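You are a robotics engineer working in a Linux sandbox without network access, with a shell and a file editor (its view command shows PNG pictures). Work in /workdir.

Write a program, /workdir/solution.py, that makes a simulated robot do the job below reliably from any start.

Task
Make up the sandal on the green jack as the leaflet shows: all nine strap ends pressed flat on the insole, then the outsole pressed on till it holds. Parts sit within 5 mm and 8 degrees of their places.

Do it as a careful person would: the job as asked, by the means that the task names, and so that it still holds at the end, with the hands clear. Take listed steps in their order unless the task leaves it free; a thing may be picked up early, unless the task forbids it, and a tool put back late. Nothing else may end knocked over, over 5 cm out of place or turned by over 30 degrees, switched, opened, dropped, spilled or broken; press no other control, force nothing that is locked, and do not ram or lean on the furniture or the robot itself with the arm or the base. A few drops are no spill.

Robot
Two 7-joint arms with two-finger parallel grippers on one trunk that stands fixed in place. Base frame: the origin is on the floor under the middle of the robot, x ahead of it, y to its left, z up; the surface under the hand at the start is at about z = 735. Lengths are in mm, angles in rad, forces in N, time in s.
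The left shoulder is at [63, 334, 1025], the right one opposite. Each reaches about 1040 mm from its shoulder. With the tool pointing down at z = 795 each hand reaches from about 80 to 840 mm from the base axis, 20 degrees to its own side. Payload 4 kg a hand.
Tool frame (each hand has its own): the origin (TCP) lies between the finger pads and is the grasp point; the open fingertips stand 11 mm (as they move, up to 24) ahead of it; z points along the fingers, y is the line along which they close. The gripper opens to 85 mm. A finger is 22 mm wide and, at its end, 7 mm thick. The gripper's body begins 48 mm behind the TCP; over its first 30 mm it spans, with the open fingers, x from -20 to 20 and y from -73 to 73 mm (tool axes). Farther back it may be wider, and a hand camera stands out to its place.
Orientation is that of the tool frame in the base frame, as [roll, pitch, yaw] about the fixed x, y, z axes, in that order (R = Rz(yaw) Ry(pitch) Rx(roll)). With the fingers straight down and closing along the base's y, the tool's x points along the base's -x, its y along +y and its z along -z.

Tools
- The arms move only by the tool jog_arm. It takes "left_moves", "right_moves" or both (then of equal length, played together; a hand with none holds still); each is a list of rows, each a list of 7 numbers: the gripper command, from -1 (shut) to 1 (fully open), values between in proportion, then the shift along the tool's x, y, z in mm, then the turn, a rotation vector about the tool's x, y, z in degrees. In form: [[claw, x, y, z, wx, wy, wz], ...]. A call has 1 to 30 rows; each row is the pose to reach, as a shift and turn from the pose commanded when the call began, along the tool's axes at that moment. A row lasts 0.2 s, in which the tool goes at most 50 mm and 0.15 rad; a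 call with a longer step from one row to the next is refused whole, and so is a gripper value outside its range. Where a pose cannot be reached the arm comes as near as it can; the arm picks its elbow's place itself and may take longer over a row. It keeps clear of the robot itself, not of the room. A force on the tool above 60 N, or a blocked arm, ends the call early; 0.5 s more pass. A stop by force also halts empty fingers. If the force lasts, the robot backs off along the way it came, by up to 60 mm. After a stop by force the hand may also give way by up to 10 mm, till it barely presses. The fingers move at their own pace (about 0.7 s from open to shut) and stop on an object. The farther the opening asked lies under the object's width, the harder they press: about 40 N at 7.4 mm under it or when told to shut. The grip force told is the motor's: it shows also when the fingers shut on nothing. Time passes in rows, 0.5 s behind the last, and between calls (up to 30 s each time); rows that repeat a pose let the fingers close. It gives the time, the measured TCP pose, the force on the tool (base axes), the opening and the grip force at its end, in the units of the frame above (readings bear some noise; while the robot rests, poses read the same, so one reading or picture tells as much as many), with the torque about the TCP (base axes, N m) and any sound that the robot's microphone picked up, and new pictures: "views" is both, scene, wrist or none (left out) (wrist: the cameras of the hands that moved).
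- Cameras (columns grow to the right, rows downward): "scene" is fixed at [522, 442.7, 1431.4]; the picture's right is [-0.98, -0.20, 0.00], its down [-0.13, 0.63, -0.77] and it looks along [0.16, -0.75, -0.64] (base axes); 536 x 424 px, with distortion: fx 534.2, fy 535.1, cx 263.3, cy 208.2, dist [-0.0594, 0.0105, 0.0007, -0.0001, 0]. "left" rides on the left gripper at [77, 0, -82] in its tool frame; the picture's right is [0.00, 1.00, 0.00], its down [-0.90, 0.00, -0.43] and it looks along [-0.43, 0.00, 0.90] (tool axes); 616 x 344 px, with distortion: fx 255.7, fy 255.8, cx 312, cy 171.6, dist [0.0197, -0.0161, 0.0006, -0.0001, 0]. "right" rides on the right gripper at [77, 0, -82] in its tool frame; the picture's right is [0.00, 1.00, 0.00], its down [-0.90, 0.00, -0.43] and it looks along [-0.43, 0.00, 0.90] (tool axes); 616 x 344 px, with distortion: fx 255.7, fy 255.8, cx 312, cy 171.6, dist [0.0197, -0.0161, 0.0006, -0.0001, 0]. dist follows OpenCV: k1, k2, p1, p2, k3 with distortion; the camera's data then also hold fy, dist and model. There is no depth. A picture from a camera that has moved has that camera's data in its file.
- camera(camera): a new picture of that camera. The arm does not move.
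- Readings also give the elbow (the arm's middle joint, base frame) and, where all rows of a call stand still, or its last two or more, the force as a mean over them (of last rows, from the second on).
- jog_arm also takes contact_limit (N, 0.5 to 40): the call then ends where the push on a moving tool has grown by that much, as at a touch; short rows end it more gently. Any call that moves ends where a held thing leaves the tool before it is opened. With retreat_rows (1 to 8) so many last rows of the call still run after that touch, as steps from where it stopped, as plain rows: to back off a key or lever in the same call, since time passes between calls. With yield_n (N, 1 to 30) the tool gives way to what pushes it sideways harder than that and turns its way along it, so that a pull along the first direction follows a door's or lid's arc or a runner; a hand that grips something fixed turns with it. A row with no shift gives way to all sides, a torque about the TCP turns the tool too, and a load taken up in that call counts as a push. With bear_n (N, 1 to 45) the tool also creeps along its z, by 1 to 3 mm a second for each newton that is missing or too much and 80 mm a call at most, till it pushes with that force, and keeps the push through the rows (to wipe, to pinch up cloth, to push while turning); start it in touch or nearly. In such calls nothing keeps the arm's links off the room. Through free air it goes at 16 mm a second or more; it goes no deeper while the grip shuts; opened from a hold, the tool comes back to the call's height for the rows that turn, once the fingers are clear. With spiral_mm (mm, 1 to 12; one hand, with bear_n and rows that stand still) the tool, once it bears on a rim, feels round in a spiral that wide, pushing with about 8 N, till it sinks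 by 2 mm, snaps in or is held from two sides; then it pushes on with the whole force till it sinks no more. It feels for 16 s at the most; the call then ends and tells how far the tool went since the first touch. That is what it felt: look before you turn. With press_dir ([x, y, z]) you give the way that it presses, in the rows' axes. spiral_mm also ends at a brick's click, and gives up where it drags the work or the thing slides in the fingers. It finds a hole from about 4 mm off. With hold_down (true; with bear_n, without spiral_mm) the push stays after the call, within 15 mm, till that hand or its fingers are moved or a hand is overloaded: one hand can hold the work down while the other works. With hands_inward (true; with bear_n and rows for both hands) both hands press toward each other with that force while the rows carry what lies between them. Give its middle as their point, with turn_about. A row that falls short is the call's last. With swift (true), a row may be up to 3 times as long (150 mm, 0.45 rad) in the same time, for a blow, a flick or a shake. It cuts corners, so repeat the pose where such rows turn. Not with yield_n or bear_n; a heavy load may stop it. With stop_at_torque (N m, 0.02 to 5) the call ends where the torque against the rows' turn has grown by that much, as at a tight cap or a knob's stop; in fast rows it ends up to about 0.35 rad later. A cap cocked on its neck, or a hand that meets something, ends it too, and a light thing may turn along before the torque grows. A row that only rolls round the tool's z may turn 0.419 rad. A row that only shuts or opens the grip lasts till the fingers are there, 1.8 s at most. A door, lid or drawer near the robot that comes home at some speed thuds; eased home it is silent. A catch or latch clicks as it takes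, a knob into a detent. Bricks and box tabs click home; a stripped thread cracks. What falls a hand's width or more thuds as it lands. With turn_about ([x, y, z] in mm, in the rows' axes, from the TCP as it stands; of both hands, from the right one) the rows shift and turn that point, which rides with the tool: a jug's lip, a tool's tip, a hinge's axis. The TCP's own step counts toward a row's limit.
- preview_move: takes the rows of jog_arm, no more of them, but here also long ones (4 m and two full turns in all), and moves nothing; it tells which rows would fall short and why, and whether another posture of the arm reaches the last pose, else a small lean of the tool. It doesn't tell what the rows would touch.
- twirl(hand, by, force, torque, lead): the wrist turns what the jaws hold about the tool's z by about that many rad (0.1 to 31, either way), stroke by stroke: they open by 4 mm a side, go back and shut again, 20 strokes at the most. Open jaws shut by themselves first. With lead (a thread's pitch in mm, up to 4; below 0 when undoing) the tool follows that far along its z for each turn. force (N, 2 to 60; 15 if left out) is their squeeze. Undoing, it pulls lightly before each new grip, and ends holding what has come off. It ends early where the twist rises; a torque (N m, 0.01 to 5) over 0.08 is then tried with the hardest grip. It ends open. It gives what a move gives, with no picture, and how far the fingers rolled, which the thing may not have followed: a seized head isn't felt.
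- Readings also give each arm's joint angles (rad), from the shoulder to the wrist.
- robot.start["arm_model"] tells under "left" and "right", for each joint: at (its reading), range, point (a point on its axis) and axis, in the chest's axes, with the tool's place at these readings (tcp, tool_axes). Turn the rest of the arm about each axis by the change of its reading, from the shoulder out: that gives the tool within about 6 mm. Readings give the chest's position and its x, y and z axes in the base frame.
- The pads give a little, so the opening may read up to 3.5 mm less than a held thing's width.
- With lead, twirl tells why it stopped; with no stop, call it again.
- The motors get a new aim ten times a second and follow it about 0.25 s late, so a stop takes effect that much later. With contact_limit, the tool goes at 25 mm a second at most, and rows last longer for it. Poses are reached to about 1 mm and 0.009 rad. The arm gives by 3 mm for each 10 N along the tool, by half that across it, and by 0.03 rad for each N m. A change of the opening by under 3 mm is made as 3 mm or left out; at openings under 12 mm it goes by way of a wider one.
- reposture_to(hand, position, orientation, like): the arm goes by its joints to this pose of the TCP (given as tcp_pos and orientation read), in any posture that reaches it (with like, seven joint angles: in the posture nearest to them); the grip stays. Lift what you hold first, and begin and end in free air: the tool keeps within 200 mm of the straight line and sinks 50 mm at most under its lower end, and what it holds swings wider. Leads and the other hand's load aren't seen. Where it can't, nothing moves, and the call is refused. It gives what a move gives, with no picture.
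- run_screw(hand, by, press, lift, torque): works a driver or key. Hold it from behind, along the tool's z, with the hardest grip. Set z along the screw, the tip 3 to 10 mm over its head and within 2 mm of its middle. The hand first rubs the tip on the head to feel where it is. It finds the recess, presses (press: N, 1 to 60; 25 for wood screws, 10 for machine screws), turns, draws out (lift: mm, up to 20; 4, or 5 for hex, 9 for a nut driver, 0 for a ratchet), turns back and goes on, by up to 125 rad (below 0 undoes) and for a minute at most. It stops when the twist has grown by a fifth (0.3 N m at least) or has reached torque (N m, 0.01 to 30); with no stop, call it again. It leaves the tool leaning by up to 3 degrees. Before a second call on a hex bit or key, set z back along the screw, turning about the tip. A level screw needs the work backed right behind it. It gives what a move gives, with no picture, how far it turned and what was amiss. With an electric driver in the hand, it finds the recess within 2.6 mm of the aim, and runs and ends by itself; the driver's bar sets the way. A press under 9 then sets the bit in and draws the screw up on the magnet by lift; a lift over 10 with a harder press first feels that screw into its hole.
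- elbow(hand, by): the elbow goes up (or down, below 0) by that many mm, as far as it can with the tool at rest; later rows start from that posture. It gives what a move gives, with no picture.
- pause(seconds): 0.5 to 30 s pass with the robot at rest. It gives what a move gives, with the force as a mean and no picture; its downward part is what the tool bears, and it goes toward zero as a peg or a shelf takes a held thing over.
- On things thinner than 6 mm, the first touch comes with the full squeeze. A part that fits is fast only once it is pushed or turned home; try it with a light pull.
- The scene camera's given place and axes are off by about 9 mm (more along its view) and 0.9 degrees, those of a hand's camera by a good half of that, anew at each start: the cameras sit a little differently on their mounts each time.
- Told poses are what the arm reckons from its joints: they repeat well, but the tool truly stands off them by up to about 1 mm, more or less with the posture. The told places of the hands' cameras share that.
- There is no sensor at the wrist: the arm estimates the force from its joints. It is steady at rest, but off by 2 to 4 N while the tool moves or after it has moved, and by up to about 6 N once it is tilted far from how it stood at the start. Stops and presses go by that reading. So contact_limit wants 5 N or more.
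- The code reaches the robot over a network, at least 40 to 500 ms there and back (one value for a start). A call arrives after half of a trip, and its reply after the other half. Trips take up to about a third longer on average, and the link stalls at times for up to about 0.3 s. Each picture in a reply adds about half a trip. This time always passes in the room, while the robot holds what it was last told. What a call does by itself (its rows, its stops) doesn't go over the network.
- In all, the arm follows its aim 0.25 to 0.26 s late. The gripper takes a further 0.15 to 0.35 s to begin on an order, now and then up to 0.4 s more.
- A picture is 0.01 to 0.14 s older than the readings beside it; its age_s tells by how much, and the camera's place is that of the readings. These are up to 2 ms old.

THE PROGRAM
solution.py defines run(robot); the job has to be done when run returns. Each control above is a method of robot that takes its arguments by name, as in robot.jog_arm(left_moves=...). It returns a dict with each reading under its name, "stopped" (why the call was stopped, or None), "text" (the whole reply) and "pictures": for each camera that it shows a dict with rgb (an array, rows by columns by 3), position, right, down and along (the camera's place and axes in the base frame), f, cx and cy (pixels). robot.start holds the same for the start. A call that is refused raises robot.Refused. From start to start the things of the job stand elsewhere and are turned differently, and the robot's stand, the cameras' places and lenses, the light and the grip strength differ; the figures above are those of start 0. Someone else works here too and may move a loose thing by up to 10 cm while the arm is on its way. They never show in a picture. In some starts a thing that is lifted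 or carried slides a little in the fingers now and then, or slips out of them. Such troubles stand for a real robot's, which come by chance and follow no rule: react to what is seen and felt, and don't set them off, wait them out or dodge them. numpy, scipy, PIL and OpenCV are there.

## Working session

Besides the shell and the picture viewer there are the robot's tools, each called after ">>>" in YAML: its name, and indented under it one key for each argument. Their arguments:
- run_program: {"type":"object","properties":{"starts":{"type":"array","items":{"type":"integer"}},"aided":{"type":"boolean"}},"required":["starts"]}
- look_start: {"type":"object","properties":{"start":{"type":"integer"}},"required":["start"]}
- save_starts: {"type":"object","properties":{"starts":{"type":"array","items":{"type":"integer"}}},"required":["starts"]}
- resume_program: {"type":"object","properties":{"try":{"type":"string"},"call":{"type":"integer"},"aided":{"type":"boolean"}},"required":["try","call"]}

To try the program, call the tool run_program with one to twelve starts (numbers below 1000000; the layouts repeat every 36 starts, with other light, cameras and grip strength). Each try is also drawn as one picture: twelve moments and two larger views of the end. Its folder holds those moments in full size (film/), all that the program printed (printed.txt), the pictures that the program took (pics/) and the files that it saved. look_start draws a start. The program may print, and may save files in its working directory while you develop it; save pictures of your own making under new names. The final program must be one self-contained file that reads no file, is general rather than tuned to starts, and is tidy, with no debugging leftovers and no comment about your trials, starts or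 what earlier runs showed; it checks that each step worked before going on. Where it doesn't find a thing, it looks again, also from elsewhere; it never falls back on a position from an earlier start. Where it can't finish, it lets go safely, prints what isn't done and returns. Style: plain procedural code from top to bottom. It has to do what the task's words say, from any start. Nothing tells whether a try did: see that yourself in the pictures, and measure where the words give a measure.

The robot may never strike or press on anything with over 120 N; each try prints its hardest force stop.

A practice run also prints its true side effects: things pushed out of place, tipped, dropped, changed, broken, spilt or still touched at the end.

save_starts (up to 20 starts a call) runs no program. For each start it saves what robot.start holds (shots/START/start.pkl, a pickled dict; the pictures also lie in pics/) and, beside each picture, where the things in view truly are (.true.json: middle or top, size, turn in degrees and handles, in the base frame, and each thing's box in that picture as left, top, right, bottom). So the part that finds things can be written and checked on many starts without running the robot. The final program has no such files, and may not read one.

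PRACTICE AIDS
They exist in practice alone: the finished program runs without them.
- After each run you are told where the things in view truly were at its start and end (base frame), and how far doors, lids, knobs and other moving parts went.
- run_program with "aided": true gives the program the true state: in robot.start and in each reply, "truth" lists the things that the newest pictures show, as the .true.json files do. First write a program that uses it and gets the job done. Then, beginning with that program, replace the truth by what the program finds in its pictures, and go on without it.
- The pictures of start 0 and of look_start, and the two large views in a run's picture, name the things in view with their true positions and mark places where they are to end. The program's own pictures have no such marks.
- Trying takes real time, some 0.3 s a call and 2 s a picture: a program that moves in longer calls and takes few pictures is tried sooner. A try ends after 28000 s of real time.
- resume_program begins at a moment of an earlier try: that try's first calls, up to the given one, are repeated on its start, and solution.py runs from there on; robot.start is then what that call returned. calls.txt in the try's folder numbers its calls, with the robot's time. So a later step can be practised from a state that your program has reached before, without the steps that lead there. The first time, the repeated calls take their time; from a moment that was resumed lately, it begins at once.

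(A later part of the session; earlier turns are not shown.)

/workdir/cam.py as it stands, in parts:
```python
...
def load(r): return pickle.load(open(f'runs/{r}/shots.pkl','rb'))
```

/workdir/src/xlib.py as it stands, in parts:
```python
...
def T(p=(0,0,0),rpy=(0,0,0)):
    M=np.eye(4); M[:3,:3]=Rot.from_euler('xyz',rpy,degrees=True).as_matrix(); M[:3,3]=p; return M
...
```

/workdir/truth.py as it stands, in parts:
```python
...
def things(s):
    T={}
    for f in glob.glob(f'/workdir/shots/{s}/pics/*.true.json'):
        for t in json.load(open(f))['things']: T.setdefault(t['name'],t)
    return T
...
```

```bash
cd /workdir && cat cam.py fit.py mjack.py mupper.py mlast2.py mcal.py truth.py mont.py; cat src/arm.py | head -c 3000
```

```text
import numpy as np, cv2, pickle
def K_(p): return np.array([[p['f'],0,p['cx']],[0,p['fy'],p['cy']],[0,0,1.]])
def proj(p,X):
    X=np.asarray(X,float).reshape(-1,3)
    R=np.c_[p['right'],p['down'],p['along']]
    c=(X-p['position'])@R
    x,y=c[:,0]/c[:,2],c[:,1]/c[:,2]; k1,k2,p1,p2,k3=p['dist']; r2=x*x+y*y; g=1+r2*(k1+r2*(k2+r2*k3))
    return np.c_[p['cx']+p['f']*(x*g+2*p1*x*y+p2*(r2+2*x*x)),p['cy']+p['fy']*(y*g+p1*(r2+2*y*y)+2*p2*x*y)]
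def ray(p,uv):
    n=cv2.undistortPoints(np.asarray(uv,float).reshape(-1,1,2),K_(p),np.array(p['dist'])).reshape(-1,2)
    d=np.c_[n,np.ones(len(n))]@np.c_[p['right'],p['down'],p['along']].T
    return d/np.linalg.norm(d,axis=1)[:,None]
def crop(p,X,half,out=420,gain=True):
    u,v=proj(p,X)[0]; r=half*p['f']/((np.array(X)-p['position'])@p['along']); s=out/(2*r)
    M=np.array([[s,0,out/2-s*u],[0,s,out/2-s*v]])
    im=cv2.warpAffine(p['rgb'][:,:,::-1].copy(),M,(out,out),flags=cv2.INTER_CUBIC)
    if gain:
        g=235/np.percentile(im,99); im=np.clip(im*min(g,2.5),0,255).astype(np.uint8)
    return im,M
def load(r): return pickle.load(open(f'runs/{r}/shots.pkl','rb'))
from ba import *
from scipy.ndimage import map_coordinates
from mont import mont
def seg(a,b,n):
    a,b=np.array(a,float),np.array(b,float); t=(np.arange(n)+.5)/n
    return np.c_[a+np.outer(t,b-a),np.tile((b-a)/np.linalg.norm(b-a),(n,1))]
def curve(P,closed=False):
    P=np.array(P,float); T=(np.roll(P,-1,0)-np.roll(P,1,0)) if closed else np.gradient(P,axis=0)
    return np.c_[P,T/np.linalg.norm(T,axis=1)[:,None]]
def boxe(x0,x1,y0,y1,z0,z1,n=(8,8,8),bottom=True):
    E=[]
    for z in ((z0,z1) if bottom else (z1,)):
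        for y in (y0,y1): E.append(seg((x0,y,z),(x1,y,z),n[0]))
        for x in (x0,x1): E.append(seg((x,y0,z),(x,y1,z),n[1]))
    for x in (x0,x1):
        for y in (y0,y1): E.append(seg((x,y,z0),(x,y,z1),n[2]))
    return np.vstack(E)
def boxs(x0,x1,y0,y1,z0,z1):
    return np.stack(np.meshgrid(*[np.arange(a+.7,b-.5,.9) for a,b in ((x0,x1),(y0,y1),(z0,z1))]),-1).reshape(-1,3)
def grid(P):
    lo=P.min(0)-2; I=np.round(P-lo).astype(int); G=np.zeros(I.max(0)+3,bool); G[tuple(I.T)]=True; return G,lo
def visible(G,P,c,start=2.5):
    G,lo=G; d=c-P; d/=np.linalg.norm(d,axis=1)[:,None]
    I=np.round(P[:,None]+d[:,None]*np.arange(start,150,.9)[:,None]-lo).astype(int)
    I=np.clip(I,0,np.array(G.shape)-1)
    return ~G[I[...,0],I[...,1],I[...,2]].any(1)
def prep(p):
    if 'im' not in p: p['im']=cv2.GaussianBlur(np.sqrt(p['rgb'].astype(np.float32)+4)*12,(0,0),.6)
    return p['im']
def search(p,uv,n,r,minc=1.5):
    im=prep(p); s=np.arange(-r-1,r+1.01,.5); t=n[:,::-1]*[1,-1]
    prof=0
    for k in (-1.2,0,1.2):
        Q=(uv[:,None]+n[:,None]*s[:,None]+k*t[:,None]).astype(np.float32)
        prof=prof+cv2.remap(im,Q[...,0],Q[...,1],cv2.INTER_CUBIC,borderMode=cv2.BORDER_REPLICATE)/3
    g=np.linalg.norm(prof[:,2:]-prof[:,:-2],axis=2); s=s[1:-1]
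    a,b,c=g[:,:-2],g[:,1:-1],g[:,2:]; s=s[1:-1]
    sc=np.where((b>=a)&(b>c),np.minimum(b,25)*np.exp(-.5*(s/(.7*r))**2),0); k=sc.argmax(1); i=np.arange(len(k))
    off=s[k]+.25*(a[i,k]-c[i,k])/np.minimum(a[i,k]-2*b[i,k]+c[i,k],-1e-6)
    w=np.where(sc[i,k]>0,np.clip((b[i,k]-minc)/8,0,1),0)
    return np.where(w>0,off,0),w
def place(E,R,t): return np.c_[E[:,:3]@R.T+t,E[:,3:6]@R.T]
def pose6(x): return Rot.from_euler('xyz',x[3:6],degrees=True).as_matrix(),np.array(x[:3])
def fingermask(uv): return (uv[:,1]>205)&(abs(uv[:,0]-312)>75)|(uv[:,1]>335)|(uv[:,1]<3)|(abs(uv[:,0]-308)>304)
def match(p,W,vis,r,mask=True):
    uv=proj(p,W[:,:3]); t=proj(p,W[:,:3]+W[:,3:6])-uv; L=np.linalg.norm(t,axis=1); n=t[:,::-1]*[1,-1]/L[:,None]
    dep=(W[:,:3]-p['position'])@p['along']
    ok=vis&(dep>20)&(L*dep/p['f']>.25)
    ok&=~fingermask(uv) if mask else (abs(uv[:,0]-308)<304)&(abs(uv[:,1]-172)<168)
    I=np.nonzero(ok)[0]
    if not len(I): return I,uv[I],n[I],np.zeros(0)
    off,w=search(p,uv[I],n[I],r)
    return I,uv[I]+off[:,None]*n[I],n[I],w
def overlay(p,W,vis,C,half,out=600,gam=.7,lab=''):
    im,M=crop(p,C,half,out); im=(255*(im/255.)**gam).astype(np.uint8)
    for u in proj(p,W[vis,:3])*M[0,0]+M[:,2]:
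        if np.all(abs(u)<5000): cv2.circle(im,(int(u[0]*16),int(u[1]*16)),14,(255,0,255),-1,cv2.LINE_AA,4)
    cv2.putText(im,str(lab),(5,25),0,.8,(0,0,255),2)
    return im
class Par:
    def __init__(s,**k): s.d={a:np.array(b,float) for a,b in k.items()}
    def vec(s,keys): return np.concatenate([s.d[k].ravel() for k in keys])
    def put(s,keys,x):
        d=dict(s.d); i=0
        for k in keys: n=d[k].size; d[k]=x[i:i+n].reshape(d[k].shape); i+=n
        return d
def solve(par,keys,scene,radii,prior=None,w0=0.05):
    """scene(d,vis) -> list of (view, W, vis or None, mask)"""
    x0=par.vec(keys)
    for r in radii:
        Ms=[match(p,W,v,r,m) for p,W,v,m in scene(par.d,True)]
        def res(x):
            d=par.put(keys,x)
            R=[np.sqrt(w)*((proj(p,W[I,:3])-q)*n).sum(1) for (p,W,_,_),(I,q,n,w) in zip(scene(d,False),Ms) if len(I)]
            e=np.concatenate(R); c=max(.5,r/4); e=np.sign(e)*c*np.sqrt(np.log1p((e/c)**2))
            return np.r_[e,w0*(x-x0),prior(d) if prior else []]
        o=least_squares(res,par.vec(keys),max_nfev=4,diff_step=None,x_scale=1.); par.d=par.put(keys,o.x)
        print('r',r,'n',len(o.fun),'rms',o.fun.std().round(3),flush=True)
    return o
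from scipy.interpolate import CubicSpline
def spl(P,n,closed=False):
    P=np.array(P,float)
    if closed: return CubicSpline(np.arange(len(P)+1),np.concatenate([P,P[:1]]),bc_type='periodic')(np.arange(n)*len(P)/n)
    return CubicSpline(np.arange(len(P)),P)(np.linspace(0,len(P)-1,n))
def unit(v): return v/(np.linalg.norm(v,axis=-1,keepdims=True)+1e-9)
def surf(G):
    N=unit(np.cross(np.gradient(G,axis=0),np.gradient(G,axis=1))); return np.concatenate([G,N],-1).reshape(-1,6)
def withcontour(E,Sf,c,tol=.05):
    v=unit(c-Sf[:,:3]); return np.vstack([E,np.c_[Sf[:,:3],unit(np.cross(Sf[:,3:],v))]]), np.r_[np.ones(len(E),bool),abs((Sf[:,3:]*v).sum(1))<tol]
from fit import *
S=load('006_start29')
V=[S[i] for i in list(range(17,28))+[33,34,36,40,41,0,9,10]]
def boxes(d):
    a=d['plate']; b=d['block']; f=d['fence']; h=d['heel']; p=d['post']; t=d['toe']
    return [(-a[0],a[0],-a[1],a[1],0,a[2]),(b[0],b[1],-b[2],b[2],a[2],b[3]),(f[0],f[1],f[2],f[3],b[3],f[6]),(f[0],f[1],f[4],f[5],b[3],f[6]),
      (h[0],h[1],h[2],h[3],b[3],f[6]),(p[0],p[1],p[2],p[3],a[2],p[6]),(p[0],p[1],p[4],p[5],a[2],p[6]),(t[0],t[1],t[2],t[3],a[2],t[4])]
NN=[(30,16,2),(16,10,5),(8,1,1),(8,1,1),(1,7,1),(2,1,16),(2,1,16),(3,5,10)]
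def edges(d):
    E=[boxe(*b,n=n) for b,n in zip(boxes(d),NN)]
    a=np.arange(12)*np.pi/6; b=d['bolt']
    for sx in (-1,1):
        for sy in (-1,1): E.append(curve(np.c_[sx*b[0]+b[3]*np.cos(a),sy*b[1]+b[3]*np.sin(a),b[2]+0*a],True))
    return np.vstack(E)
par=Par(pose=[611.5,-92.9,5],z=[735],left=[0.9,-0.4,-7.3,-.565,-.156,.26],right=[2.6,1,7.4,-.245,-.417,.654],plate=[89,44,14],block=[-73,16.5,30,49],fence=[-44,-4,-29,-23,24.5,30.5,56],heel=[-68,-62,-15,15],post=[31,42,-42,-36,37,43,105],toe=[42,56,-12,13,71],bolt=[81,36,17,5.5])
def scene(d,vis):
    R,t=pose6([*d['pose'][:2],d['z'][0],0,0,d['pose'][2]]); E=edges(d); W=place(E,R,t); out=[]
    if vis: G=grid(np.vstack([boxs(*b) for b in boxes(d)]))
    for p in V:
        p=fixed(p,d[p['hand']]); out.append((p,W,visible(G,E[:,:3],R.T@(p['position']-t)) if vis else None,True))
    return out
if __name__=='__main__':
    for p in V: prep(p)
    solve(par,[k for k in par.d if k!='z'],scene,[4,3,2.5,2,2,1.5])
    for k,v in par.d.items(): print(k,v.round(2))
    pickle.dump(par.d,open('jack.pkl','wb'))
    sc=scene(par.d,True)
    mont([overlay(*sc[i][:3],[610,-90,780],105,520) for i in (0,4,3,9,6,2)],3,'v/a.png')
from fit import *
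S=load('006_start29'); J=pickle.load(open('jack.pkl','rb')); ST=pickle.load(open('straps.pkl','rb'))
V=S[:17]
a=np.arange(12)*np.pi/6
def sup(cx,cy,rx,ry,e=2.6): return np.c_[cx+rx*np.sign(np.cos(a))*abs(np.cos(a))**(2/e),cy+ry*np.sign(np.sin(a))*abs(np.sin(a))**(2/e)]
PIV=np.array([v[:2] for v in ST.values()]); AX=np.array([np.degrees(np.arctan2(v[6],-v[7]))+180 for v in ST.values()])
# heading = outward direction
HD=np.array([np.degrees(np.arctan2(-v[6],v[7])) for v in ST.values()])
par=Par(pose=[405,97,769.5,0,0,-65],left=J['left'],top=sup(-27,1.5,44.5,26.5),bot=sup(-27,1.5,33.5,16.5),mid=sup(-27,1.5,39.5,22.5),cz=[-34.5,-11,2.2],
 rim=[(-1.5,-26.3),(17,-29.5),(39,-26.5),(56,-17),(68,-4),(73.5,9),(67.6,24),(50,33),(30,35),(13,32),(-2.5,25.5)],rz=[16.3,2.],
 rear=[(3,-25,4),(12,-19,-4),(21,-9,-7),(23,2,-7.5),(21,13,-7),(12,22,-4),(3,25,4)],
 keel=[(45,5,0),(62,7,6)],tee=[-6,10],
 piv=PIV,hd=HD,low=[14,14,14,14,14,14,14,-13,-13],w=[11,14],L=[14.5,18.5],taper=[.75,1.6,0.],glue=[.15,.85,.62,.55],zp=[34.8],foot=np.zeros(9))
def shape(d,dense=False):
    E=[];SF=[];OC=[]
    n=72; z0,z1,th=d['cz']
    def ring(P,z,n=n): return np.c_[spl(P,n,True),np.full(n,z)]
    def inset(C,t,closed=True):
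        e=curve(C,closed); return C+t*np.c_[-e[:,4],e[:,3],0*e[:,0]]
    T,B=ring(d['top'],z1),ring(d['bot'],z0)
    E+=[curve(T,True),curve(inset(T,th),True),curve(B,True)[::2],curve(inset(B,th),True)[::2]]
    def col(n,m): return spl([ring(d['bot'],z0,n),ring(d['mid'],(z0+z1)/2,n),ring(d['top'],z1,n)],m)
    SF.append(surf(col(120,8)))
    rim=np.c_[d['rim'],np.full(len(d['rim']),d['rz'][0])]; Rm=spl(rim,60)
    rear=np.vstack([rim[0],d['rear'],rim[-1]]); Re=spl(rear,30)
    E+=[curve(Rm),curve(inset(Rm,d['rz'][1],False)),curve(Re)]
    def vamp(n,m):
        r=spl(rim,2*n-1); A,Bv=r[:n],r[::-1][:n]; keel=spl([rear[4],*d['keel'],rim[5]],n)
        u=np.linspace(0,np.pi,m)[:,None]; s=np.linspace(0,1,n)[:,None,None]
        mid=(A+Bv)[:,None]/2; G=mid+(A-Bv)[:,None]/2*np.cos(u)+(keel[:,None]-mid)*np.sin(u)**.8
        return G+(spl(rear,m)-G[0])*(1-s)**3
    SF.append(surf(vamp(16,40)[:-1]))
    for y in d['tee']: E.append(seg((18,y,-9),(26,y,-3.5),4))
    for k in range(9):
        h=np.radians(d['hd'][k]); o=np.array([np.cos(h),np.sin(h),0]); s=np.array([-o[1],o[0],0]); z=np.array([0,0,1.])
        p=np.r_[d['piv'][k],d['zp']]; w=d['w'][k//7]/2; L=d['L'][k//7]; tp,t,_=d['taper']; f=o*np.sin(np.radians(35))+z*np.cos(np.radians(35)); nn=np.cross(s,f)
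        nn=nn*np.sign(nn@o); lo=p+z*(d['low'][k]-p[2])+o*d['foot'][k]; m=6 if k<7 else 14
        for sg in (-1,1):
            E+=[seg(lo+sg*w*s,p+sg*w*s,m),seg(p+sg*w*s,p+f*L+sg*w*tp*s,6)]
        g=d['glue']; q=p-nn*t/2
        E+=[seg(p+f*L-w*tp*s,p+f*L+w*tp*s,3),seg(lo-w*s,lo+w*s,3),seg(p-w*s,p+w*s,3)]
        for sg in (-1,1): E.append(seg(q+f*L*g[0]+sg*w*g[2]*s,q+f*L*g[1]+sg*w*g[3]*s,4))
        for j in (0,1): E.append(seg(q+f*L*g[j]-w*g[2+j]*s,q+f*L*g[j]+w*g[2+j]*s,2))
        if dense:
            u,v=[x.reshape(-1,1) for x in np.meshgrid(np.linspace(0,1,70),np.linspace(-.9,.9,22))]
            for e in (-.4,.4): OC+=[lo+(p-lo)*u+v*w*s+o*e,p+f*L*u+v*w*s*(1-u*(1-tp))+nn*e]
    if dense:
        for G,sg in ((col(400,50),1),(vamp(130,200)[:-1],1)):
            s_=surf(G); sg=np.sign(((s_[:,:3]-s_[:,:3].mean(0)-[0,0,5])*s_[:,3:]).sum(1).mean())
            OC+=[s_[:,:3]-sg*e*s_[:,3:] for e in (.7,1.4)]
        return np.vstack(OC)
    return np.vstack(E),np.vstack(SF)
def scene(d,vis):
    R,t=pose6(d['pose']); E,Sf=shape(d); E,Sf=place(E,R,t),place(Sf,R,t); out=[]
    if vis: G=grid(shape(d,True))
    for p in V:
        p=fixed(p,d[p['hand']]); W,v=withcontour(E,Sf,p['position'],.03)
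        if vis:
            I=np.nonzero(v)[0]; v[I]=visible(G,(W[I,:3]-t)@R,R.T@(p['position']-t),2.5 )
        out.append((p,W,v,True))
    return out
def prior(d):
    r=[(d["pose"][2:5]-[769.4,0,0])*30,(d["taper"][1:2]-1.8)*30,(d["piv"]-PIV).ravel()*3,(d['hd']-HD)*1]
    for k in ('top','bot','mid'): P=d[k]; r.append(.2*(np.roll(P,1,0)-2*P+np.roll(P,-1,0)).ravel())
    return np.concatenate(r)
if __name__=='__main__':
    import sys,os
    for p in V: prep(p)
    if len(sys.argv)>1: par.d.update(pickle.load(open('upper.pkl','rb')))
    solve(par,[k for k in par.d if k not in ('left',)],scene,[4,3,2.5,2] if len(sys.argv)==1 else eval(sys.argv[1]),prior,w0=.3)
    for k,v in par.d.items(): print(k,v.round(1).tolist())
    pickle.dump(par.d,open('upper.pkl','wb'))
    sc=scene(par.d,True)
    mont([overlay(*sc[i][:3],[405,97,780],88,600,lab=i) for i in (14,1,9,7,3,10)],3,'v/a.png')
from fit import *
from scipy.interpolate import PchipInterpolator
S=load('006_start29'); J=pickle.load(open('jack_cam.pkl','rb'))
S=[fixed(p,J[p['hand']]) for p in S]
for p in S: prep(p)
L0,I0,O0=pickle.load(open('parts.pkl','rb'))
N=16; TH=np.arange(N)*2*np.pi/N
def toR(P):
    Q=spl(P,600,True); x0,x1=Q[:,0].min(),Q[:,0].max(); i0,i1=Q[:,0].argmin(),Q[:,0].argmax(); Q=np.roll(Q,-i1,0); i0=(i0-i1)%600
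    x=(x0+x1)/2+(x1-x0)/2*np.cos(TH); y=np.r_[np.interp(x[:N//2+1],Q[:i0+1,0][::-1],Q[:i0+1,1][::-1]),np.interp(x[N//2+1:],Q[i0:,0],Q[i0:,1])]
    return np.r_[x0,x1,y]
def ring(r,z,n):
    a=np.arange(n)*2*np.pi/n; return np.c_[(r[0]+r[1])/2+(r[1]-r[0])/2*np.cos(a),spl(r[2:],n,True),np.full(n,z)]
def inset(C,t):
    e=curve(C,True); return C+t*np.c_[-e[:,4],e[:,3],0*e[:,0]]
def sm(P,w): return w*(np.roll(P,2,0)-4*np.roll(P,1,0)+6*P-4*np.roll(P,-1,0)+np.roll(P,-2,0)).ravel()
LP=[638,-256,786.5,0,0,-30]; IP=[794,-232,749,0,0,-83]; OP=[747,3,742.3,0,0,-73]
ZS=np.array([31.5,24,12,0,-14,-31.5])
def lastshape(d,n=120,m=30):
    return PchipInterpolator(-ZS,[ring(P,z,n) for P,z in zip(d['rings'],ZS)])(np.linspace(-31.5,31.5,m))
def egg(x0,x1,ry,cy=0): return np.r_[x0,x1,cy+ry*np.sign(np.sin(TH))*abs(np.sin(TH))**.7]
def mk(d,vis,E,Sf,V,occ):
    R,t=pose6(d['pose']); E,Sf=place(E,R,t),place(Sf,R,t); o=[]
    if vis: G=grid(occ())
    for p in V:
        W,v=withcontour(E,Sf,p['position'],.04)
        if vis: I=np.nonzero(v)[0]; v[I]=visible(G,(W[I,:3]-t)@R,R.T@(p['position']-t),3)
        o.append((p,W,v,True))
    return o
def solid(G):
    s=surf(G)[:,3:].reshape(G.shape); s*=np.sign(((G-G.mean(1,keepdims=True))*s).sum())
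    G=G-.8*s
    return np.vstack([G.reshape(-1,3),(G-s).reshape(-1,3)]+[(G[2]*(1-u)+u*G[2][::-1]) for u in np.linspace(0,.5,50)])
if __name__=='__main__':
    top=toR(L0['rings'][0]); sc_=lambda a,b:np.r_[top[:2]*a,top[2:]*b]
    par=Par(pose=LP,rings=[top,sc_(1.05,1.06),np.r_[-72,64,top[2:]*1.02],egg(-70,36,26),egg(-66,12,21),egg(-58,5,14)])
    V=S[28:38]+[S[i] for i in (22,23,24,27,42)]
    def scene(d,vis):
        G=lastshape(d); return mk(d,vis,np.vstack([curve(G[0],True),curve(G[-1],True)[::3]]),surf(G),V,lambda:solid(lastshape(d,500,130)))
    R0=par.d['rings'].copy()
    def prior(d):
        D=d['rings']-R0
        return np.concatenate([sm(d['rings'][0,2:],.03)]+[sm(P[2:],.15) for P in D[1:]]+[.3*np.diff(D,2,axis=0).ravel()])
    solve(par,['rings'],scene,[5,4,3,2,2,1.5],prior,w0=.15); L=par.d; sc=scene(par.d,True)
    ims=[overlay(*sc[i][:3],LP[:3],90,450) for i in (0,7,6,9,2,1,5,11)]
    print(L['rings'].round(1).tolist())
    par=Par(pose=IP,o=toR(I0['o']),w=[1.,12.]); V=[S[i] for i in (38,39,36,28,29,21,18,42)]
    def scene(d,vis):
        T=ring(d['o'],2,90); return mk(d,vis,np.vstack([curve(inset(T,d['w'][0]),True),curve(inset(T,d['w'][1]),True)]),np.zeros((0,6)),V,lambda:np.array([[0,0,-50.]]))
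    solve(par,['o','w'],scene,[4,3,2,2],lambda d:np.r_[sm(d['o'][2:],.03),(d['w'][0]-1)*50],w0=.15); I=par.d; sc=scene(par.d,True); print(I['o'].round(1).tolist(),I['w'])
    ims+=[overlay(*sc[i][:3],IP[:3],90,450) for i in (1,2)]
    par=Par(pose=OP,o=toR(O0['o']),z=[3.]); V=[S[i] for i in (40,41,17,20,21,25,18,22,24)]
    def scene(d,vis):
        T=ring(d['o'],d['z'][0],90); return mk(d,vis,curve(T,True),np.zeros((0,6)),V,lambda:np.array([[0,0,-50.]]))
    solve(par,['o','z'],scene,[4,3,2,2],lambda d:sm(d['o'][2:],.03),w0=.15); O=par.d; sc=scene(par.d,True); print(O['o'].round(1).tolist(),O['z'])
    ims+=[overlay(*sc[i][:3],OP[:3],90,450) for i in (1,3)]
    pickle.dump((L,I,O),open('parts2.pkl','wb'))
    mont(ims,4,'v/a.png',.8)
import mjack,sys
from fit import *
S=mjack.S; par=mjack.par; par.d.update(pickle.load(open('jack.pkl','rb')))
NOM={'left':np.array([76.75,.05,-81.35]),'right':np.array([76.3,-.8,-81.35])}; RN=Rot.from_euler('xyz',[-25.5,0,90],degrees=True).as_matrix()
if sys.argv[1]=='tcp':
    for p in S:
        t,R=p['tcp']; p['position']=t+R@NOM[p['hand']]; p['right'],p['down'],p['along']=(R@RN).T
par.d['fing']=np.array([11,11,42.6,50,-26.5,11,42.6]); par.d['right']=np.array([3.1,-.5,9.6,-.44,-.45,.61])
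def fingers(d):
    a,b,yi,yo,z0,z1,_=d['fing']; E=[]
    for s in (-1,1):
        E+=[seg((a,s*yo,z0+2),(a,s*yo,z0+18),5),seg((-a,s*yi,z0+2),(-a,s*yi,z1-7),8),seg((-5,s*yi,z1),(5,s*yi,z1),4),seg((a,s*(yi+1.5),z0+2),(a,s*(yi+1.5),z1-7),6),seg((a,s*(yi+2),z0),(a,s*(yo-1),z0),3)]
    return np.vstack(E)
FV=S[:42:2]
def scene(d,vis):
    o=mjack.scene(d,vis); F=fingers(d)
    for p in FV:
        R=Rof(p)@RN.T; t=p['position']-R@NOM[p['hand']]
        o.append((fixed(p,d[p['hand']]),place(F,R,t),np.ones(len(F),bool),False))
    return o
for p in S: prep(p)
solve(par,['pose','left','right','fing','plate','post','block','bolt'],scene,[3,2,1.5,1.5],lambda d:np.r_[(d['fing'][0]-11)*20])
for k,v in par.d.items(): print(k,v.round(2))
pickle.dump(par.d,open('jack_'+sys.argv[1]+'.pkl','wb'))
import json,glob,pickle,numpy as np
from scipy.spatial.transform import Rotation as Rot
ORD='first second third fourth fifth sixth seventh eighth ninth'.split()
def things(s):
    T={}
    for f in glob.glob(f'/workdir/shots/{s}/pics/*.true.json'):
        for t in json.load(open(f))['things']: T.setdefault(t['name'],t)
    return T
if __name__=='__main__':
    P={o:[] for o in ORD}
    for s in range(36):
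        T=things(s); u=T['moulded upper']
        if u['tilt']==0:
            R=Rot.from_euler('z',u['yaw'],degrees=True).as_matrix()
            for o in ORD:
                t=T.get(o+' strap end')
                if t: P[o].append(np.r_[R.T@(np.array(t['pivot'])-u['centre']),R.T@(np.array(t['centre'])-u['centre']),R.T@t['axis'],t['now']])
    M={o:np.mean(P[o],0) for o in ORD}
    np.set_printoptions(precision=2,suppress=True,linewidth=150)
    for o in ORD: print(o,len(P[o]),M[o],np.std(P[o],0).max().round(2))
    pickle.dump(M,open('straps.pkl','wb'))
    for s in range(36):
        T=things(s); u=T['moulded upper']
        A=[];B=[]
        for o in ORD:
            t=T.get(o+' strap end')
            if t:
                A+=[M[o][:3],M[o][6:9]*100]; B+=[np.array(t['pivot'])-u['centre'],np.array(t['axis'])*100]
        if u['tilt']:
            if not A: print(s,'none',u); continue
            R,e=Rot.align_vectors(B,A); print(s,len(A)//2,u['centre'],u['yaw'],u['tilt'],'rpy',R.as_euler('xyz',degrees=True),'up',R.as_matrix()[2],round(e,1),set(T[k]['now'] for k in T if 'strap end' in k))
import sys, cv2, numpy as np
def mont(ims, cols, out, scale=1):
    ims=[cv2.imread(i) if isinstance(i,str) else i for i in ims]
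    h=max(i.shape[0] for i in ims); w=max(i.shape[1] for i in ims)
    rows=(len(ims)+cols-1)//cols
    M=np.zeros((rows*h,cols*w,3),np.uint8)
    for k,i in enumerate(ims):
        M[(k//cols)*h:(k//cols)*h+i.shape[0],(k%cols)*w:(k%cols)*w+i.shape[1]]=i
    if scale!=1: M=cv2.resize(M,None,fx=scale,fy=scale,interpolation=cv2.INTER_CUBIC if scale>1 else cv2.INTER_AREA)
    cv2.imwrite(out,M)
if __name__=='__main__':
    mont(sys.argv[4:],int(sys.argv[2]),sys.argv[1],float(sys.argv[3]))
ARM={'left': {'at': [0.06039, 0.29845, -0.56392, 1.2898, 0.15795, 1.59698, 2.54068], 'range': [[-3.05433, 3.05433], [-2.19911, 2.19911], [-3.05433, 3.05433], [0.03491, 2.53073], [-3.05433, 3.05433], [-2.04204, 2.04204], [-3.05433, 3.05433]], 'point': [[60.0, 330.0, -128.4], [60.3, 335.4, 0.0], [122.4, 338.0, 201.1], [180.6, 329.1, 403.2], [349.0, 206.3, 409.7], [436.3, 146.3, 412.5], [436.3, 146.2, 245.0]], 'axis': [[0.0, 0.0, -1.0], [0.0604, 0.9982, 0.0], [0.2934, -0.0177, 0.9558], [0.5609, 0.8128, -0.1571], [0.8251, -0.5643, 0.0264], [0.5645, 0.8254, 0.0001], [0.0002, -0.0001, -1.0]], 'slides': [False, False, False, False, False, False, False], 'tcp': [436.3, 146.2, 103.0], 'tool_axes': [[-1.0, -0.001, -0.0002], [-0.001, 1.0, -0.0001], [0.0002, -0.0001, -1.0]]}, 'right': {'at': [-0.70372, 0.54838, -1.36973, 1.47201, 0.53686, 1.55352, 2.49792], 'range': [[-3.05433, 3.05433], [-2.19911, 2.19911], [-3.05433, 3.05433], [0.03491, 2.53073], [-3.05433, 3.05433], [-2.04204, 2.04204], [-3.05433, 3.05433]], 'point': [[60.0, -330.0, -128.4], [56.5, -334.1, 0.0], [136.0, -409.9, 179.5], [216.4, -476.5, 362.3], [379.8, -346.9, 361.5], [464.4, -283.2, 359.5], [464.0, -283.3, 192.0]], 'axis': [[0.0, 0.0, 1.0], [0.6471, 0.7624, 0.0], [-0.3974, 0.3373, -0.8534], [-0.5083, 0.6934, 0.5108], [-0.7995, -0.6004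, 0.0194], [-0.6005, 0.7996, -0.0007], [0.0013, 0.0019, 1.0]], 'slides': [False, False, False, False, False, False, False], 'tcp': [463.8, -283.6, 50.0], 'tool_axes': [[-1.0, -0.0004, 0.0013], [-0.0004, 1.0, -0.0019], [-0.0013, -0.0019, -1.0]]}}
```

```bash
cd /workdir && cat ba.py | head -30; ls start0/pics; ls shots/3 shots/3/pics; cat shots/3/pics/*scene*.true.json | head -c 2500; python mont.py v/a.png 2 1.4 start0/pics/000_scene.png start0/pics/000_left.png start0/pics/000_right.png
```

```text
from cam import *
from scipy.spatial.transform import Rotation as Rot
from scipy.optimize import least_squares
np.set_printoptions(precision=3,suppress=True,linewidth=150)
def Rof(p):
    return Rot.from_matrix(np.c_[p['right'],p['down'],p['along']]).as_matrix()
def fixed(p,x):
    q=dict(p); R=Rof(p); q['position']=p['position']+R@x[:3]; R2=R@Rot.from_rotvec(np.radians(x[3:6])).as_matrix()
    q['right'],q['down'],q['along']=R2.T; return q
def feats(p):
    g=cv2.cvtColor(p['rgb'],cv2.COLOR_RGB2GRAY); g=cv2.resize(g,None,fx=2,fy=2,interpolation=cv2.INTER_CUBIC)
    m=np.full(g.shape,255,np.uint8); m[440:,:470]=0; m[440:,800:]=0
    k,d=cv2.SIFT_create(contrastThreshold=0.015,enable_precise_upscale=True).detectAndCompute(g,m)
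    uv=(np.array([a.pt for a in k])+.5)/2-.5
    n=cv2.undistortPoints(uv.reshape(-1,1,2),K_(p),np.array(p['dist'])).reshape(-1,2)
    return np.c_[n,np.ones(len(n))],d
def calib(S,verbose=True):
    F=[feats(p) for p in S]; C=np.array([p['position'] for p in S]); R=np.array([Rof(p) for p in S])
    I=[];J=[];A=[];B=[]
    for i in range(len(S)):
        for j in range(i):
            if np.linalg.norm(C[i]-C[j])<25: continue
            m=cv2.BFMatcher().knnMatch(F[i][1],F[j][1],k=2)
            for a,b in m:
                if a.distance<0.7*b.distance: I.append(i);J.append(j);A.append(F[i][0][a.queryIdx]);B.append(F[j][0][a.trainIdx])
    I,J,A,B=map(np.array,(I,J,A,B))
    def res(x):
        c=C+R@x[:3]; r=R@Rot.from_rotvec(np.radians(x[3:6])).as_matrix()
        a=np.einsum('nij,nj->ni',r[I],A); b=np.einsum('nij,nj->ni',r[J],B); t=c[J]-c[I]
        na=np.cross(t,b); nb=np.cross(t,a)
000_left.json
000_left.png
000_right.json
000_right.png
000_scene.json
000_scene.png
shots/3:
pics
start.pkl

shots/3/pics:
000_left.json
000_left.png
000_left.true.json
000_right.json
000_right.png
000_right.true.json
000_scene.json
000_scene.png
000_scene.true.json
{"time_s": 0.0, "things": [{"name": "moulded upper", "centre": [444.0, -80.0, 769.0], "size": [148.0, 73.0, 69.0], "yaw": -15.0, "tilt": 0, "foot_top_z": [735.0, 804.0], "box": [185, 208, 257, 247]}, {"name": "drilled last", "centre": [531.0, -241.0, 786.0], "size": [145.0, 60.0, 63.0], "yaw": 23.0, "tilt": 0, "foot_top_z": [755.0, 818.0], "box": [237, 250, 308, 308]}, {"name": "cemented insole", "centre": [741.0, -267.0, 749.0], "size": [143.0, 59.0, 4.0], "yaw": -51.0, "tilt": 0, "foot_top_z": [747.0, 751.0], "box": [354, 271, 427, 316]}, {"name": "filled outsole", "centre": [785.0, -11.0, 742.0], "size": [151.0, 67.0, 14.0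], "yaw": 94.0, "tilt": 0, "foot_top_z": [735.0, 749.0], "box": [348, 183, 388, 229]}, {"name": "second strap end", "centre": [486.0, -52.0, 810.0], "moves": "turns", "axis": [-0.95, 0.31, 0.0], "pivot": [485.0, -56.0, 804.0], "now": 125.0, "shut_open": [0.0, 125.0], "box": [234, 201, 240, 210]}, {"name": "third strap end", "centre": [509.0, -63.0, 810.0], "moves": "turns", "axis": [-0.83, 0.56, 0.0], "pivot": [507.0, -66.0, 804.0], "now": 125.0, "shut_open": [0.0, 125.0], "box": [246, 204, 253, 212]}, {"name": "first strap end", "centre": [464.0, -46.0, 810.0], "moves": "turns", "axis": [-0.96, 0.26, 0.0], "pivot": [463.0, -50.0, 804.0], "now": 125.0, "shut_open": [0.0, 125.0], "box": [223, 201, 229, 208]}, {"name": "ninth strap end", "centre": [428.0, -41.0, 811.0], "moves": "turns", "axis": [-0.96, 0.26, 0.0], "pivot": [426.0, -46.0, 804.0], "now": 125.0, "shut_open": [0.0, 125.0], "box": [206, 199, 212, 209]}, {"name": "fourth strap end", "centre": [521.0, -91.0, 810.0], "moves": "turns", "axis": [0.25, 0.97, 0.0], "pivot": [517.0, -90.0, 804.0], "now": 125.0, "shut_open": [0.0, 125.0]}, {"name": "fifth strap end", "centre": [500.0, -113.0, 810.0], "moves": "turns", "axis": [0.91, 0.41, 0.0], "pivot": [498.0, -109.0, 804.0], "now": 125.0, "shut_open": [0.0, 125.0]}, {"name": "sixth strap end", "centre": [476.0, -121.0, 810.0], "moves": "turns", "axis": [0.99, 0.17, 0.0], "pivot": [476.0, -116.0, 804.0], "now": 125.0, "shut_open": [0.0, 125.0]}, {"name": "seventh strap end", "centre": [451.0, -119.0, 810.0], "moves": "turns", "axis": [0.96, -0.26, 0.0], "pivot": [453.0, -114.0, 804.0], "now": 125.0, "shut_open": [0.0, 125.0]}, {"name": "eighth strap end", "centre": [411.0, -103.0, 811.0], "moves": "turns", "axis": [0.96, -0.26, 0.0], "pivot": [412.0, -98.0, 804.0], "now":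 125.0, "shut_open": [0.0, 125.0]}, {"name": "toe rest", "cent
```

View /workdir/v/a.png

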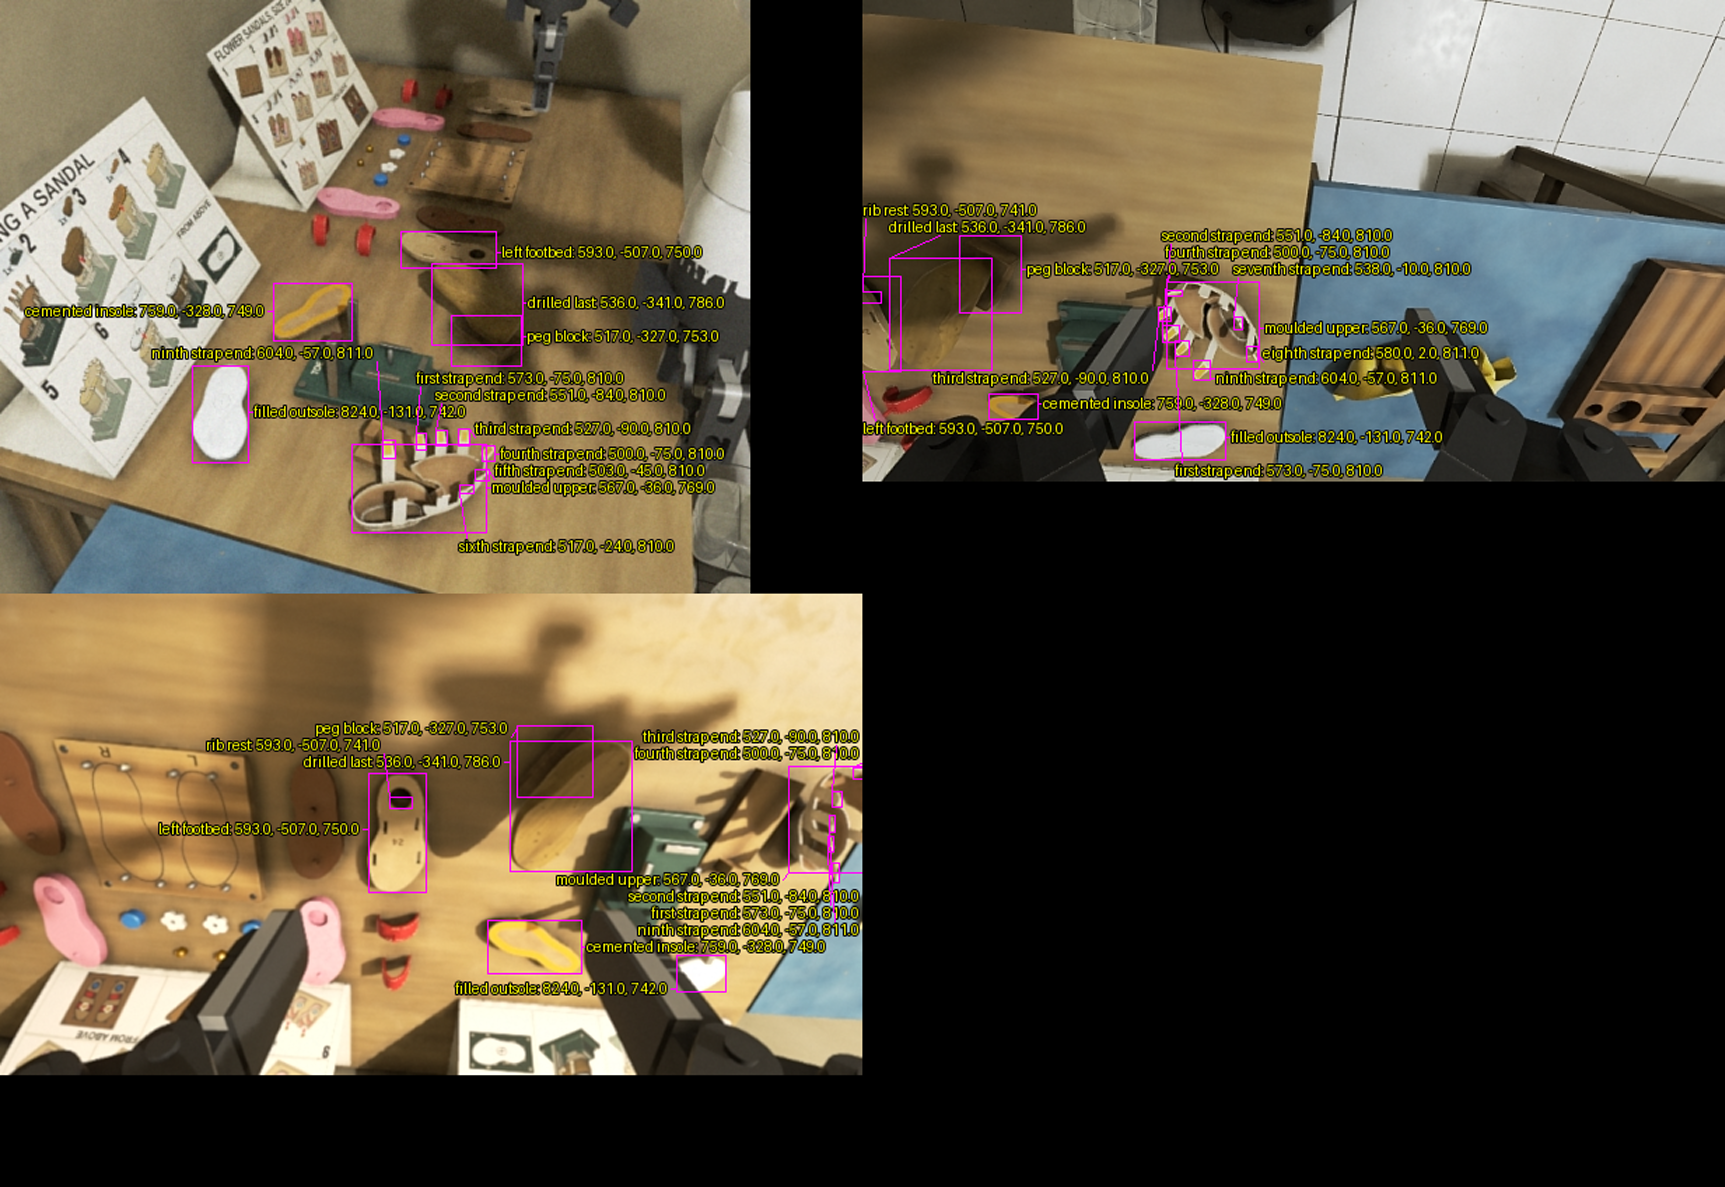

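```bash
cd /workdir && export OMP_NUM_THREADS=1 OPENBLAS_NUM_THREADS=1 && cat > t.py <<'E'
import pickle,numpy as np,json,glob
from truth import things
np.set_printoptions(precision=1,suppress=True,linewidth=170)
names=set()
for s in range(36):
    st=pickle.load(open(f'shots/{s}/start.pkl','rb')); T=things(s); names|=set(T)
    f=lambda n:(tuple(int(v) for v in T[n]['centre'][:2]),int(T[n]['yaw'])) if n in T else None
    print(s,np.array(st['left_tcp_pos']).astype(int),np.array(st['right_tcp_pos']).astype(int),np.array(st['left_joint angles'])[[2,6]],np.array(st['right_joint angles'])[[2,6]],f('moulded upper'),f('toe rest'),f('drilled last'),f('cemented insole'),f('filled outsole'))
print(names); print(st.keys())
E
python t.py; python mont.py v/a.png 4 0.75 $(for s in 1 5 9 16 20 23 26 31 32 34 35 12; do echo shots/$s/pics/000_scene.png; done)
```

```text
0 [ 373   47 1031] [ 485 -455 1053] [-0.1  2.4] [ 1.  -2.5] ((567, -36), -157) None ((536, -341), -38) ((759, -328), -123) ((824, -131), 102)
1 [ 453   74 1046] [ 437 -322 1116] [-0.3  2.5] [-1.4  2.7] ((734, -162), -117) ((603, 27), 2) ((507, -213), 27) ((793, -228), -89) ((782, -6), -88)
2 [ 411  205 1113] [ 476 -262 1031] [-1.2  2.5] [-0.9  2.7] ((534, 167), -92) None ((574, -201), -15) ((775, -104), -98) ((708, 145), -101)
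3 [ 540   62 1100] [ 441 -317 1117] [-0.3  2.6] [-1.3  2.7] ((444, -80), -15) ((507, -5), 18) ((531, -241), 23) ((741, -267), -51) ((785, -11), 94)
4 [ 442  123 1076] [ 489 -391 1032] [-0.6  2.5] [ 1.1 -2.6] ((540, -59), 27) ((560, 3), 0) ((577, -268), 33) ((753, -289), -68) ((821, -36), 105)
5 [ 375   17 1124] [ 518 -354 1020] [0.1 2.4] [ 1.2 -2.6] ((533, 36), 11) ((539, -44), 24) ((526, -292), 1) ((681, -358), -67) ((770, -103), -86)
6 [ 375   30 1126] [ 432 -382 1094] [0.  2.4] [ 1.4 -2.6] ((530, -85), 62) None ((535, -360), 14) ((768, -361), -99) ((795, -67), -107)
7 [ 374   38 1060] [ 420 -344 1076] [-0.4  2.3] [-1.6  2.6] ((586, 19), -18) None ((590, -352), -24) ((745, -393), -98) ((753, -89), -81)
8 [ 447  107 1094] [ 477 -260 1018] [-0.5  2.5] [-0.9  2.7] ((484, -31), 150) None ((669, -271), -29) ((786, -222), -83) ((679, 42), -81)
9 [ 376   -9 1112] [ 465 -420 1098] [-0.1  2.3] [ 1.2 -2.6] ((516, -135), -122) None ((534, -333), -25) ((782, -316), -89) ((745, -134), -73)
10 [ 446  110 1045] [ 509 -428 1052] [-0.6  2.4] [ 1.1 -2.5] ((437, -59), -136) ((550, -37), 4) ((599, -289), 29) ((790, -203), -94) ((696, -8), 101)
11 [ 449   97 1122] [ 443 -313 1110] [-0.4  2.5] [-1.3  2.7] ((496, -87), -87) ((574, 20), 11) ((682, -300), 24) ((775, -127), -72) ((725, 39), -72)
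12 [ 437  141 1075] [ 440 -318 1122] [-0.7  2.5] [-1.5  2.6] ((460, 81), 75) ((466, 0), -19) ((598, -244), -15) ((768, -270), -64) ((742, -22), -68)
13 [ 375   17 1119] [ 488 -431 1028] [0.  2.4] [ 1.1 -2.5] ((543, -110), -51) None ((495, -293), -1) ((685, -417), -63) ((765, -127), -70)
14 [ 454   69 1092] [ 473 -266 1066] [-0.3  2.5] [-1.3  2.5] ((602, 31), -58) ((612, -50), -2) ((609, -250), 25) ((778, -308), -86) ((770, -2), -92)
15 [ 538   73 1038] [ 470 -272 1050] [-0.4  2.5] [-1.3  2.5] ((608, -49), -19) ((600, 8), 3) ((642, -295), 21) ((778, -236), -88) ((754, 0), -89)
16 [ 519  159 1019] [ 490 -234 1041] [-0.7  2.5] [-0.8  2.6] ((490, 148), -129) ((611, 119), 14) ((529, -234), 31) ((770, -109), -71) ((774, 69), -80)
17 [ 534   98 1023] [ 413 -202 1107] [-0.6  2.5] [-1.3  2.4] ((472, 57), -119) ((593, 54), 43) ((678, -267), 10) ((799, -160), -76) ((756, 37), -67)
18 [ 444  116 1065] [ 442 -316 1053] [-0.4  2.5] [-1.5  2.4] ((546, 17), 129) None ((595, -274), 23) ((737, -319), -107) ((738, -38), -81)
19 [ 454   69 1032] [ 512 -383 1051] [-0.3  2.4] [ 1.1 -2.6] ((497, -14), -134) ((562, 90), 18) ((647, -273), 37) ((773, -184), -87) ((709, 69), -89)
20 [ 451  -87 1085] [ 351 -535 1065] [0.1 2.3] [ 0.4 -2.5] ((542, -225), -5) ((646, -156), -8) ((605, -413), 0) ((794, -368), -100) ((688, -447), 78)
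21 [ 445  116 1058] [ 432 -329 1070] [-0.6  2.4] [-1.6  2.5] ((689, -3), 125) ((556, 52), 11) ((592, -232), 3) ((754, -237), -97) ((738, 45), -79)
22 [ 471  565 1027] [ 489 -402 1092] [ 0.5 -2.5] [ 1.2 -2.5] ((600, 24), -55) None ((613, -325), -24) ((749, -337), -85) ((710, 27), 116)
23 [ 539   68 1085] [ 452 -300 1044] [-0.4  2.5] [-1.4  2.5] ((534, 24), 144) ((565, -53), 27) ((666, -249), 43) ((816, -235), -88) ((749, 11), -81)
24 [ 374   32 1025] [ 478 -441 1023] [-0.1  2.4] [ 1.1 -2.5] ((559, -73), -40) ((576, -16), 3) ((574, -347), -5) ((729, -299), -64) ((764, -38), -85)
25 [ 374   37 1033] [ 438 -321 1102] [-0.3  2.3] [-1.4  2.7] ((547, 72), -173) ((587, -13), -1) ((550, -285), 14) ((733, -308), -91) ((738, -12), 81)
26 [ 447  106 1113] [ 418 -189 1087] [-0.4  2.5] [-0.7  2.6] ((539, 18), 10) ((542, 77), -6) ((536, -192), 10) ((780, -173), -77) ((734, 72), -69)
27 [ 454   70 1059] [ 463 -285 1063] [-0.3  2.5] [-1.4  2.5] ((498, 31), -35) ((526, -31), -16) ((624, -292), 6) ((790, -325), -112) ((781, -20), -94)
28 [ 450   93 1050] [ 491 -317 1058] [-0.3  2.5] [-1.4  2.5] ((417, -72), 130) ((510, -31), 4) ((580, -286), 4) ((751, -228), -103) ((718, -1), 105)
29 [ 436  146 1127] [ 463 -283 1074] [-0.6  2.5] [-1.4  2.5] ((405, 97), -65) None ((638, -256), -30) ((794, -232), -83) ((747, 3), -73)
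30 [ 447  106 1083] [ 407 -213 1093] [-0.6  2.4] [-1.2  2.5] ((586, -50), 35) ((620, 27), 14) ((565, -236), 3) ((805, -218), -45) ((741, 56), -86)
31 [ 543    5 1079] [ 493 -387 1049] [-0.2  2.5] [ 1.3 -2.5] ((471, -41), 20) ((526, -50), 5) ((619, -328), -27) ((747, -349), -91) ((788, -130), 104)
32 [ 509  269 1028] [ 429 -165 1125] [-1.   2.6] [-0.7  2.6] ((646, 91), -2) ((663, 156), -4) ((760, -78), 7) ((921, -35), -67) ((804, 253), -58)
33 [ 442  125 1090] [ 506 -283 1049] [-0.5  2.5] [-1.4  2.4] ((652, 102), 148) None ((714, -289), 21) ((799, -98), -80) ((766, 92), 91)
34 [ 374   32 1059] [ 443 -370 1124] [-0.1  2.4] [ 1.2 -2.8] ((648, -132), -35) None ((658, -426), -21) ((804, -341), -95) ((830, -133), -85)
35 [ 520  157 1036] [ 452 -300 1048] [-0.7  2.5] [-1.5  2.4] ((616, 9), 142) ((507, 67), 7) ((683, -251), -26) ((812, -174), -94) ((688, 48), -83)
{'first strap end', 'filled outsole', 'fourth strap end', 'fifth strap end', 'left toe strap', 'left footbed', 'small punch', 'third strap end', 'drilled last', 'cream jar', 'toe rest', 'cemented insole', 'peg block', 'left tread sole', 'seventh strap end', 'punch rack', 'wax stick', 'second strap end', 'left instep strap', 'eighth strap end', 'ninth strap end', 'sixth strap end', 'medium punch', 'shoe brush', 'moulded upper', 'polishing cloth', 'rib rest'}
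dict_keys(['stopped', 'text', 'time', 'left_tcp_pos', 'left_orientation', 'left_force', 'left_wrist_torque', 'left_finger_gap', 'left_grasp_force', 'left_joint angles', 'left_elbow', 'right_tcp_pos', 'right_orientation', 'right_force', 'right_wrist_torque', 'right_finger_gap', 'right_grasp_force', 'right_joint angles', 'right_elbow', 'chest position', 'chest axes', 'pictures', 'arm_model'])
```

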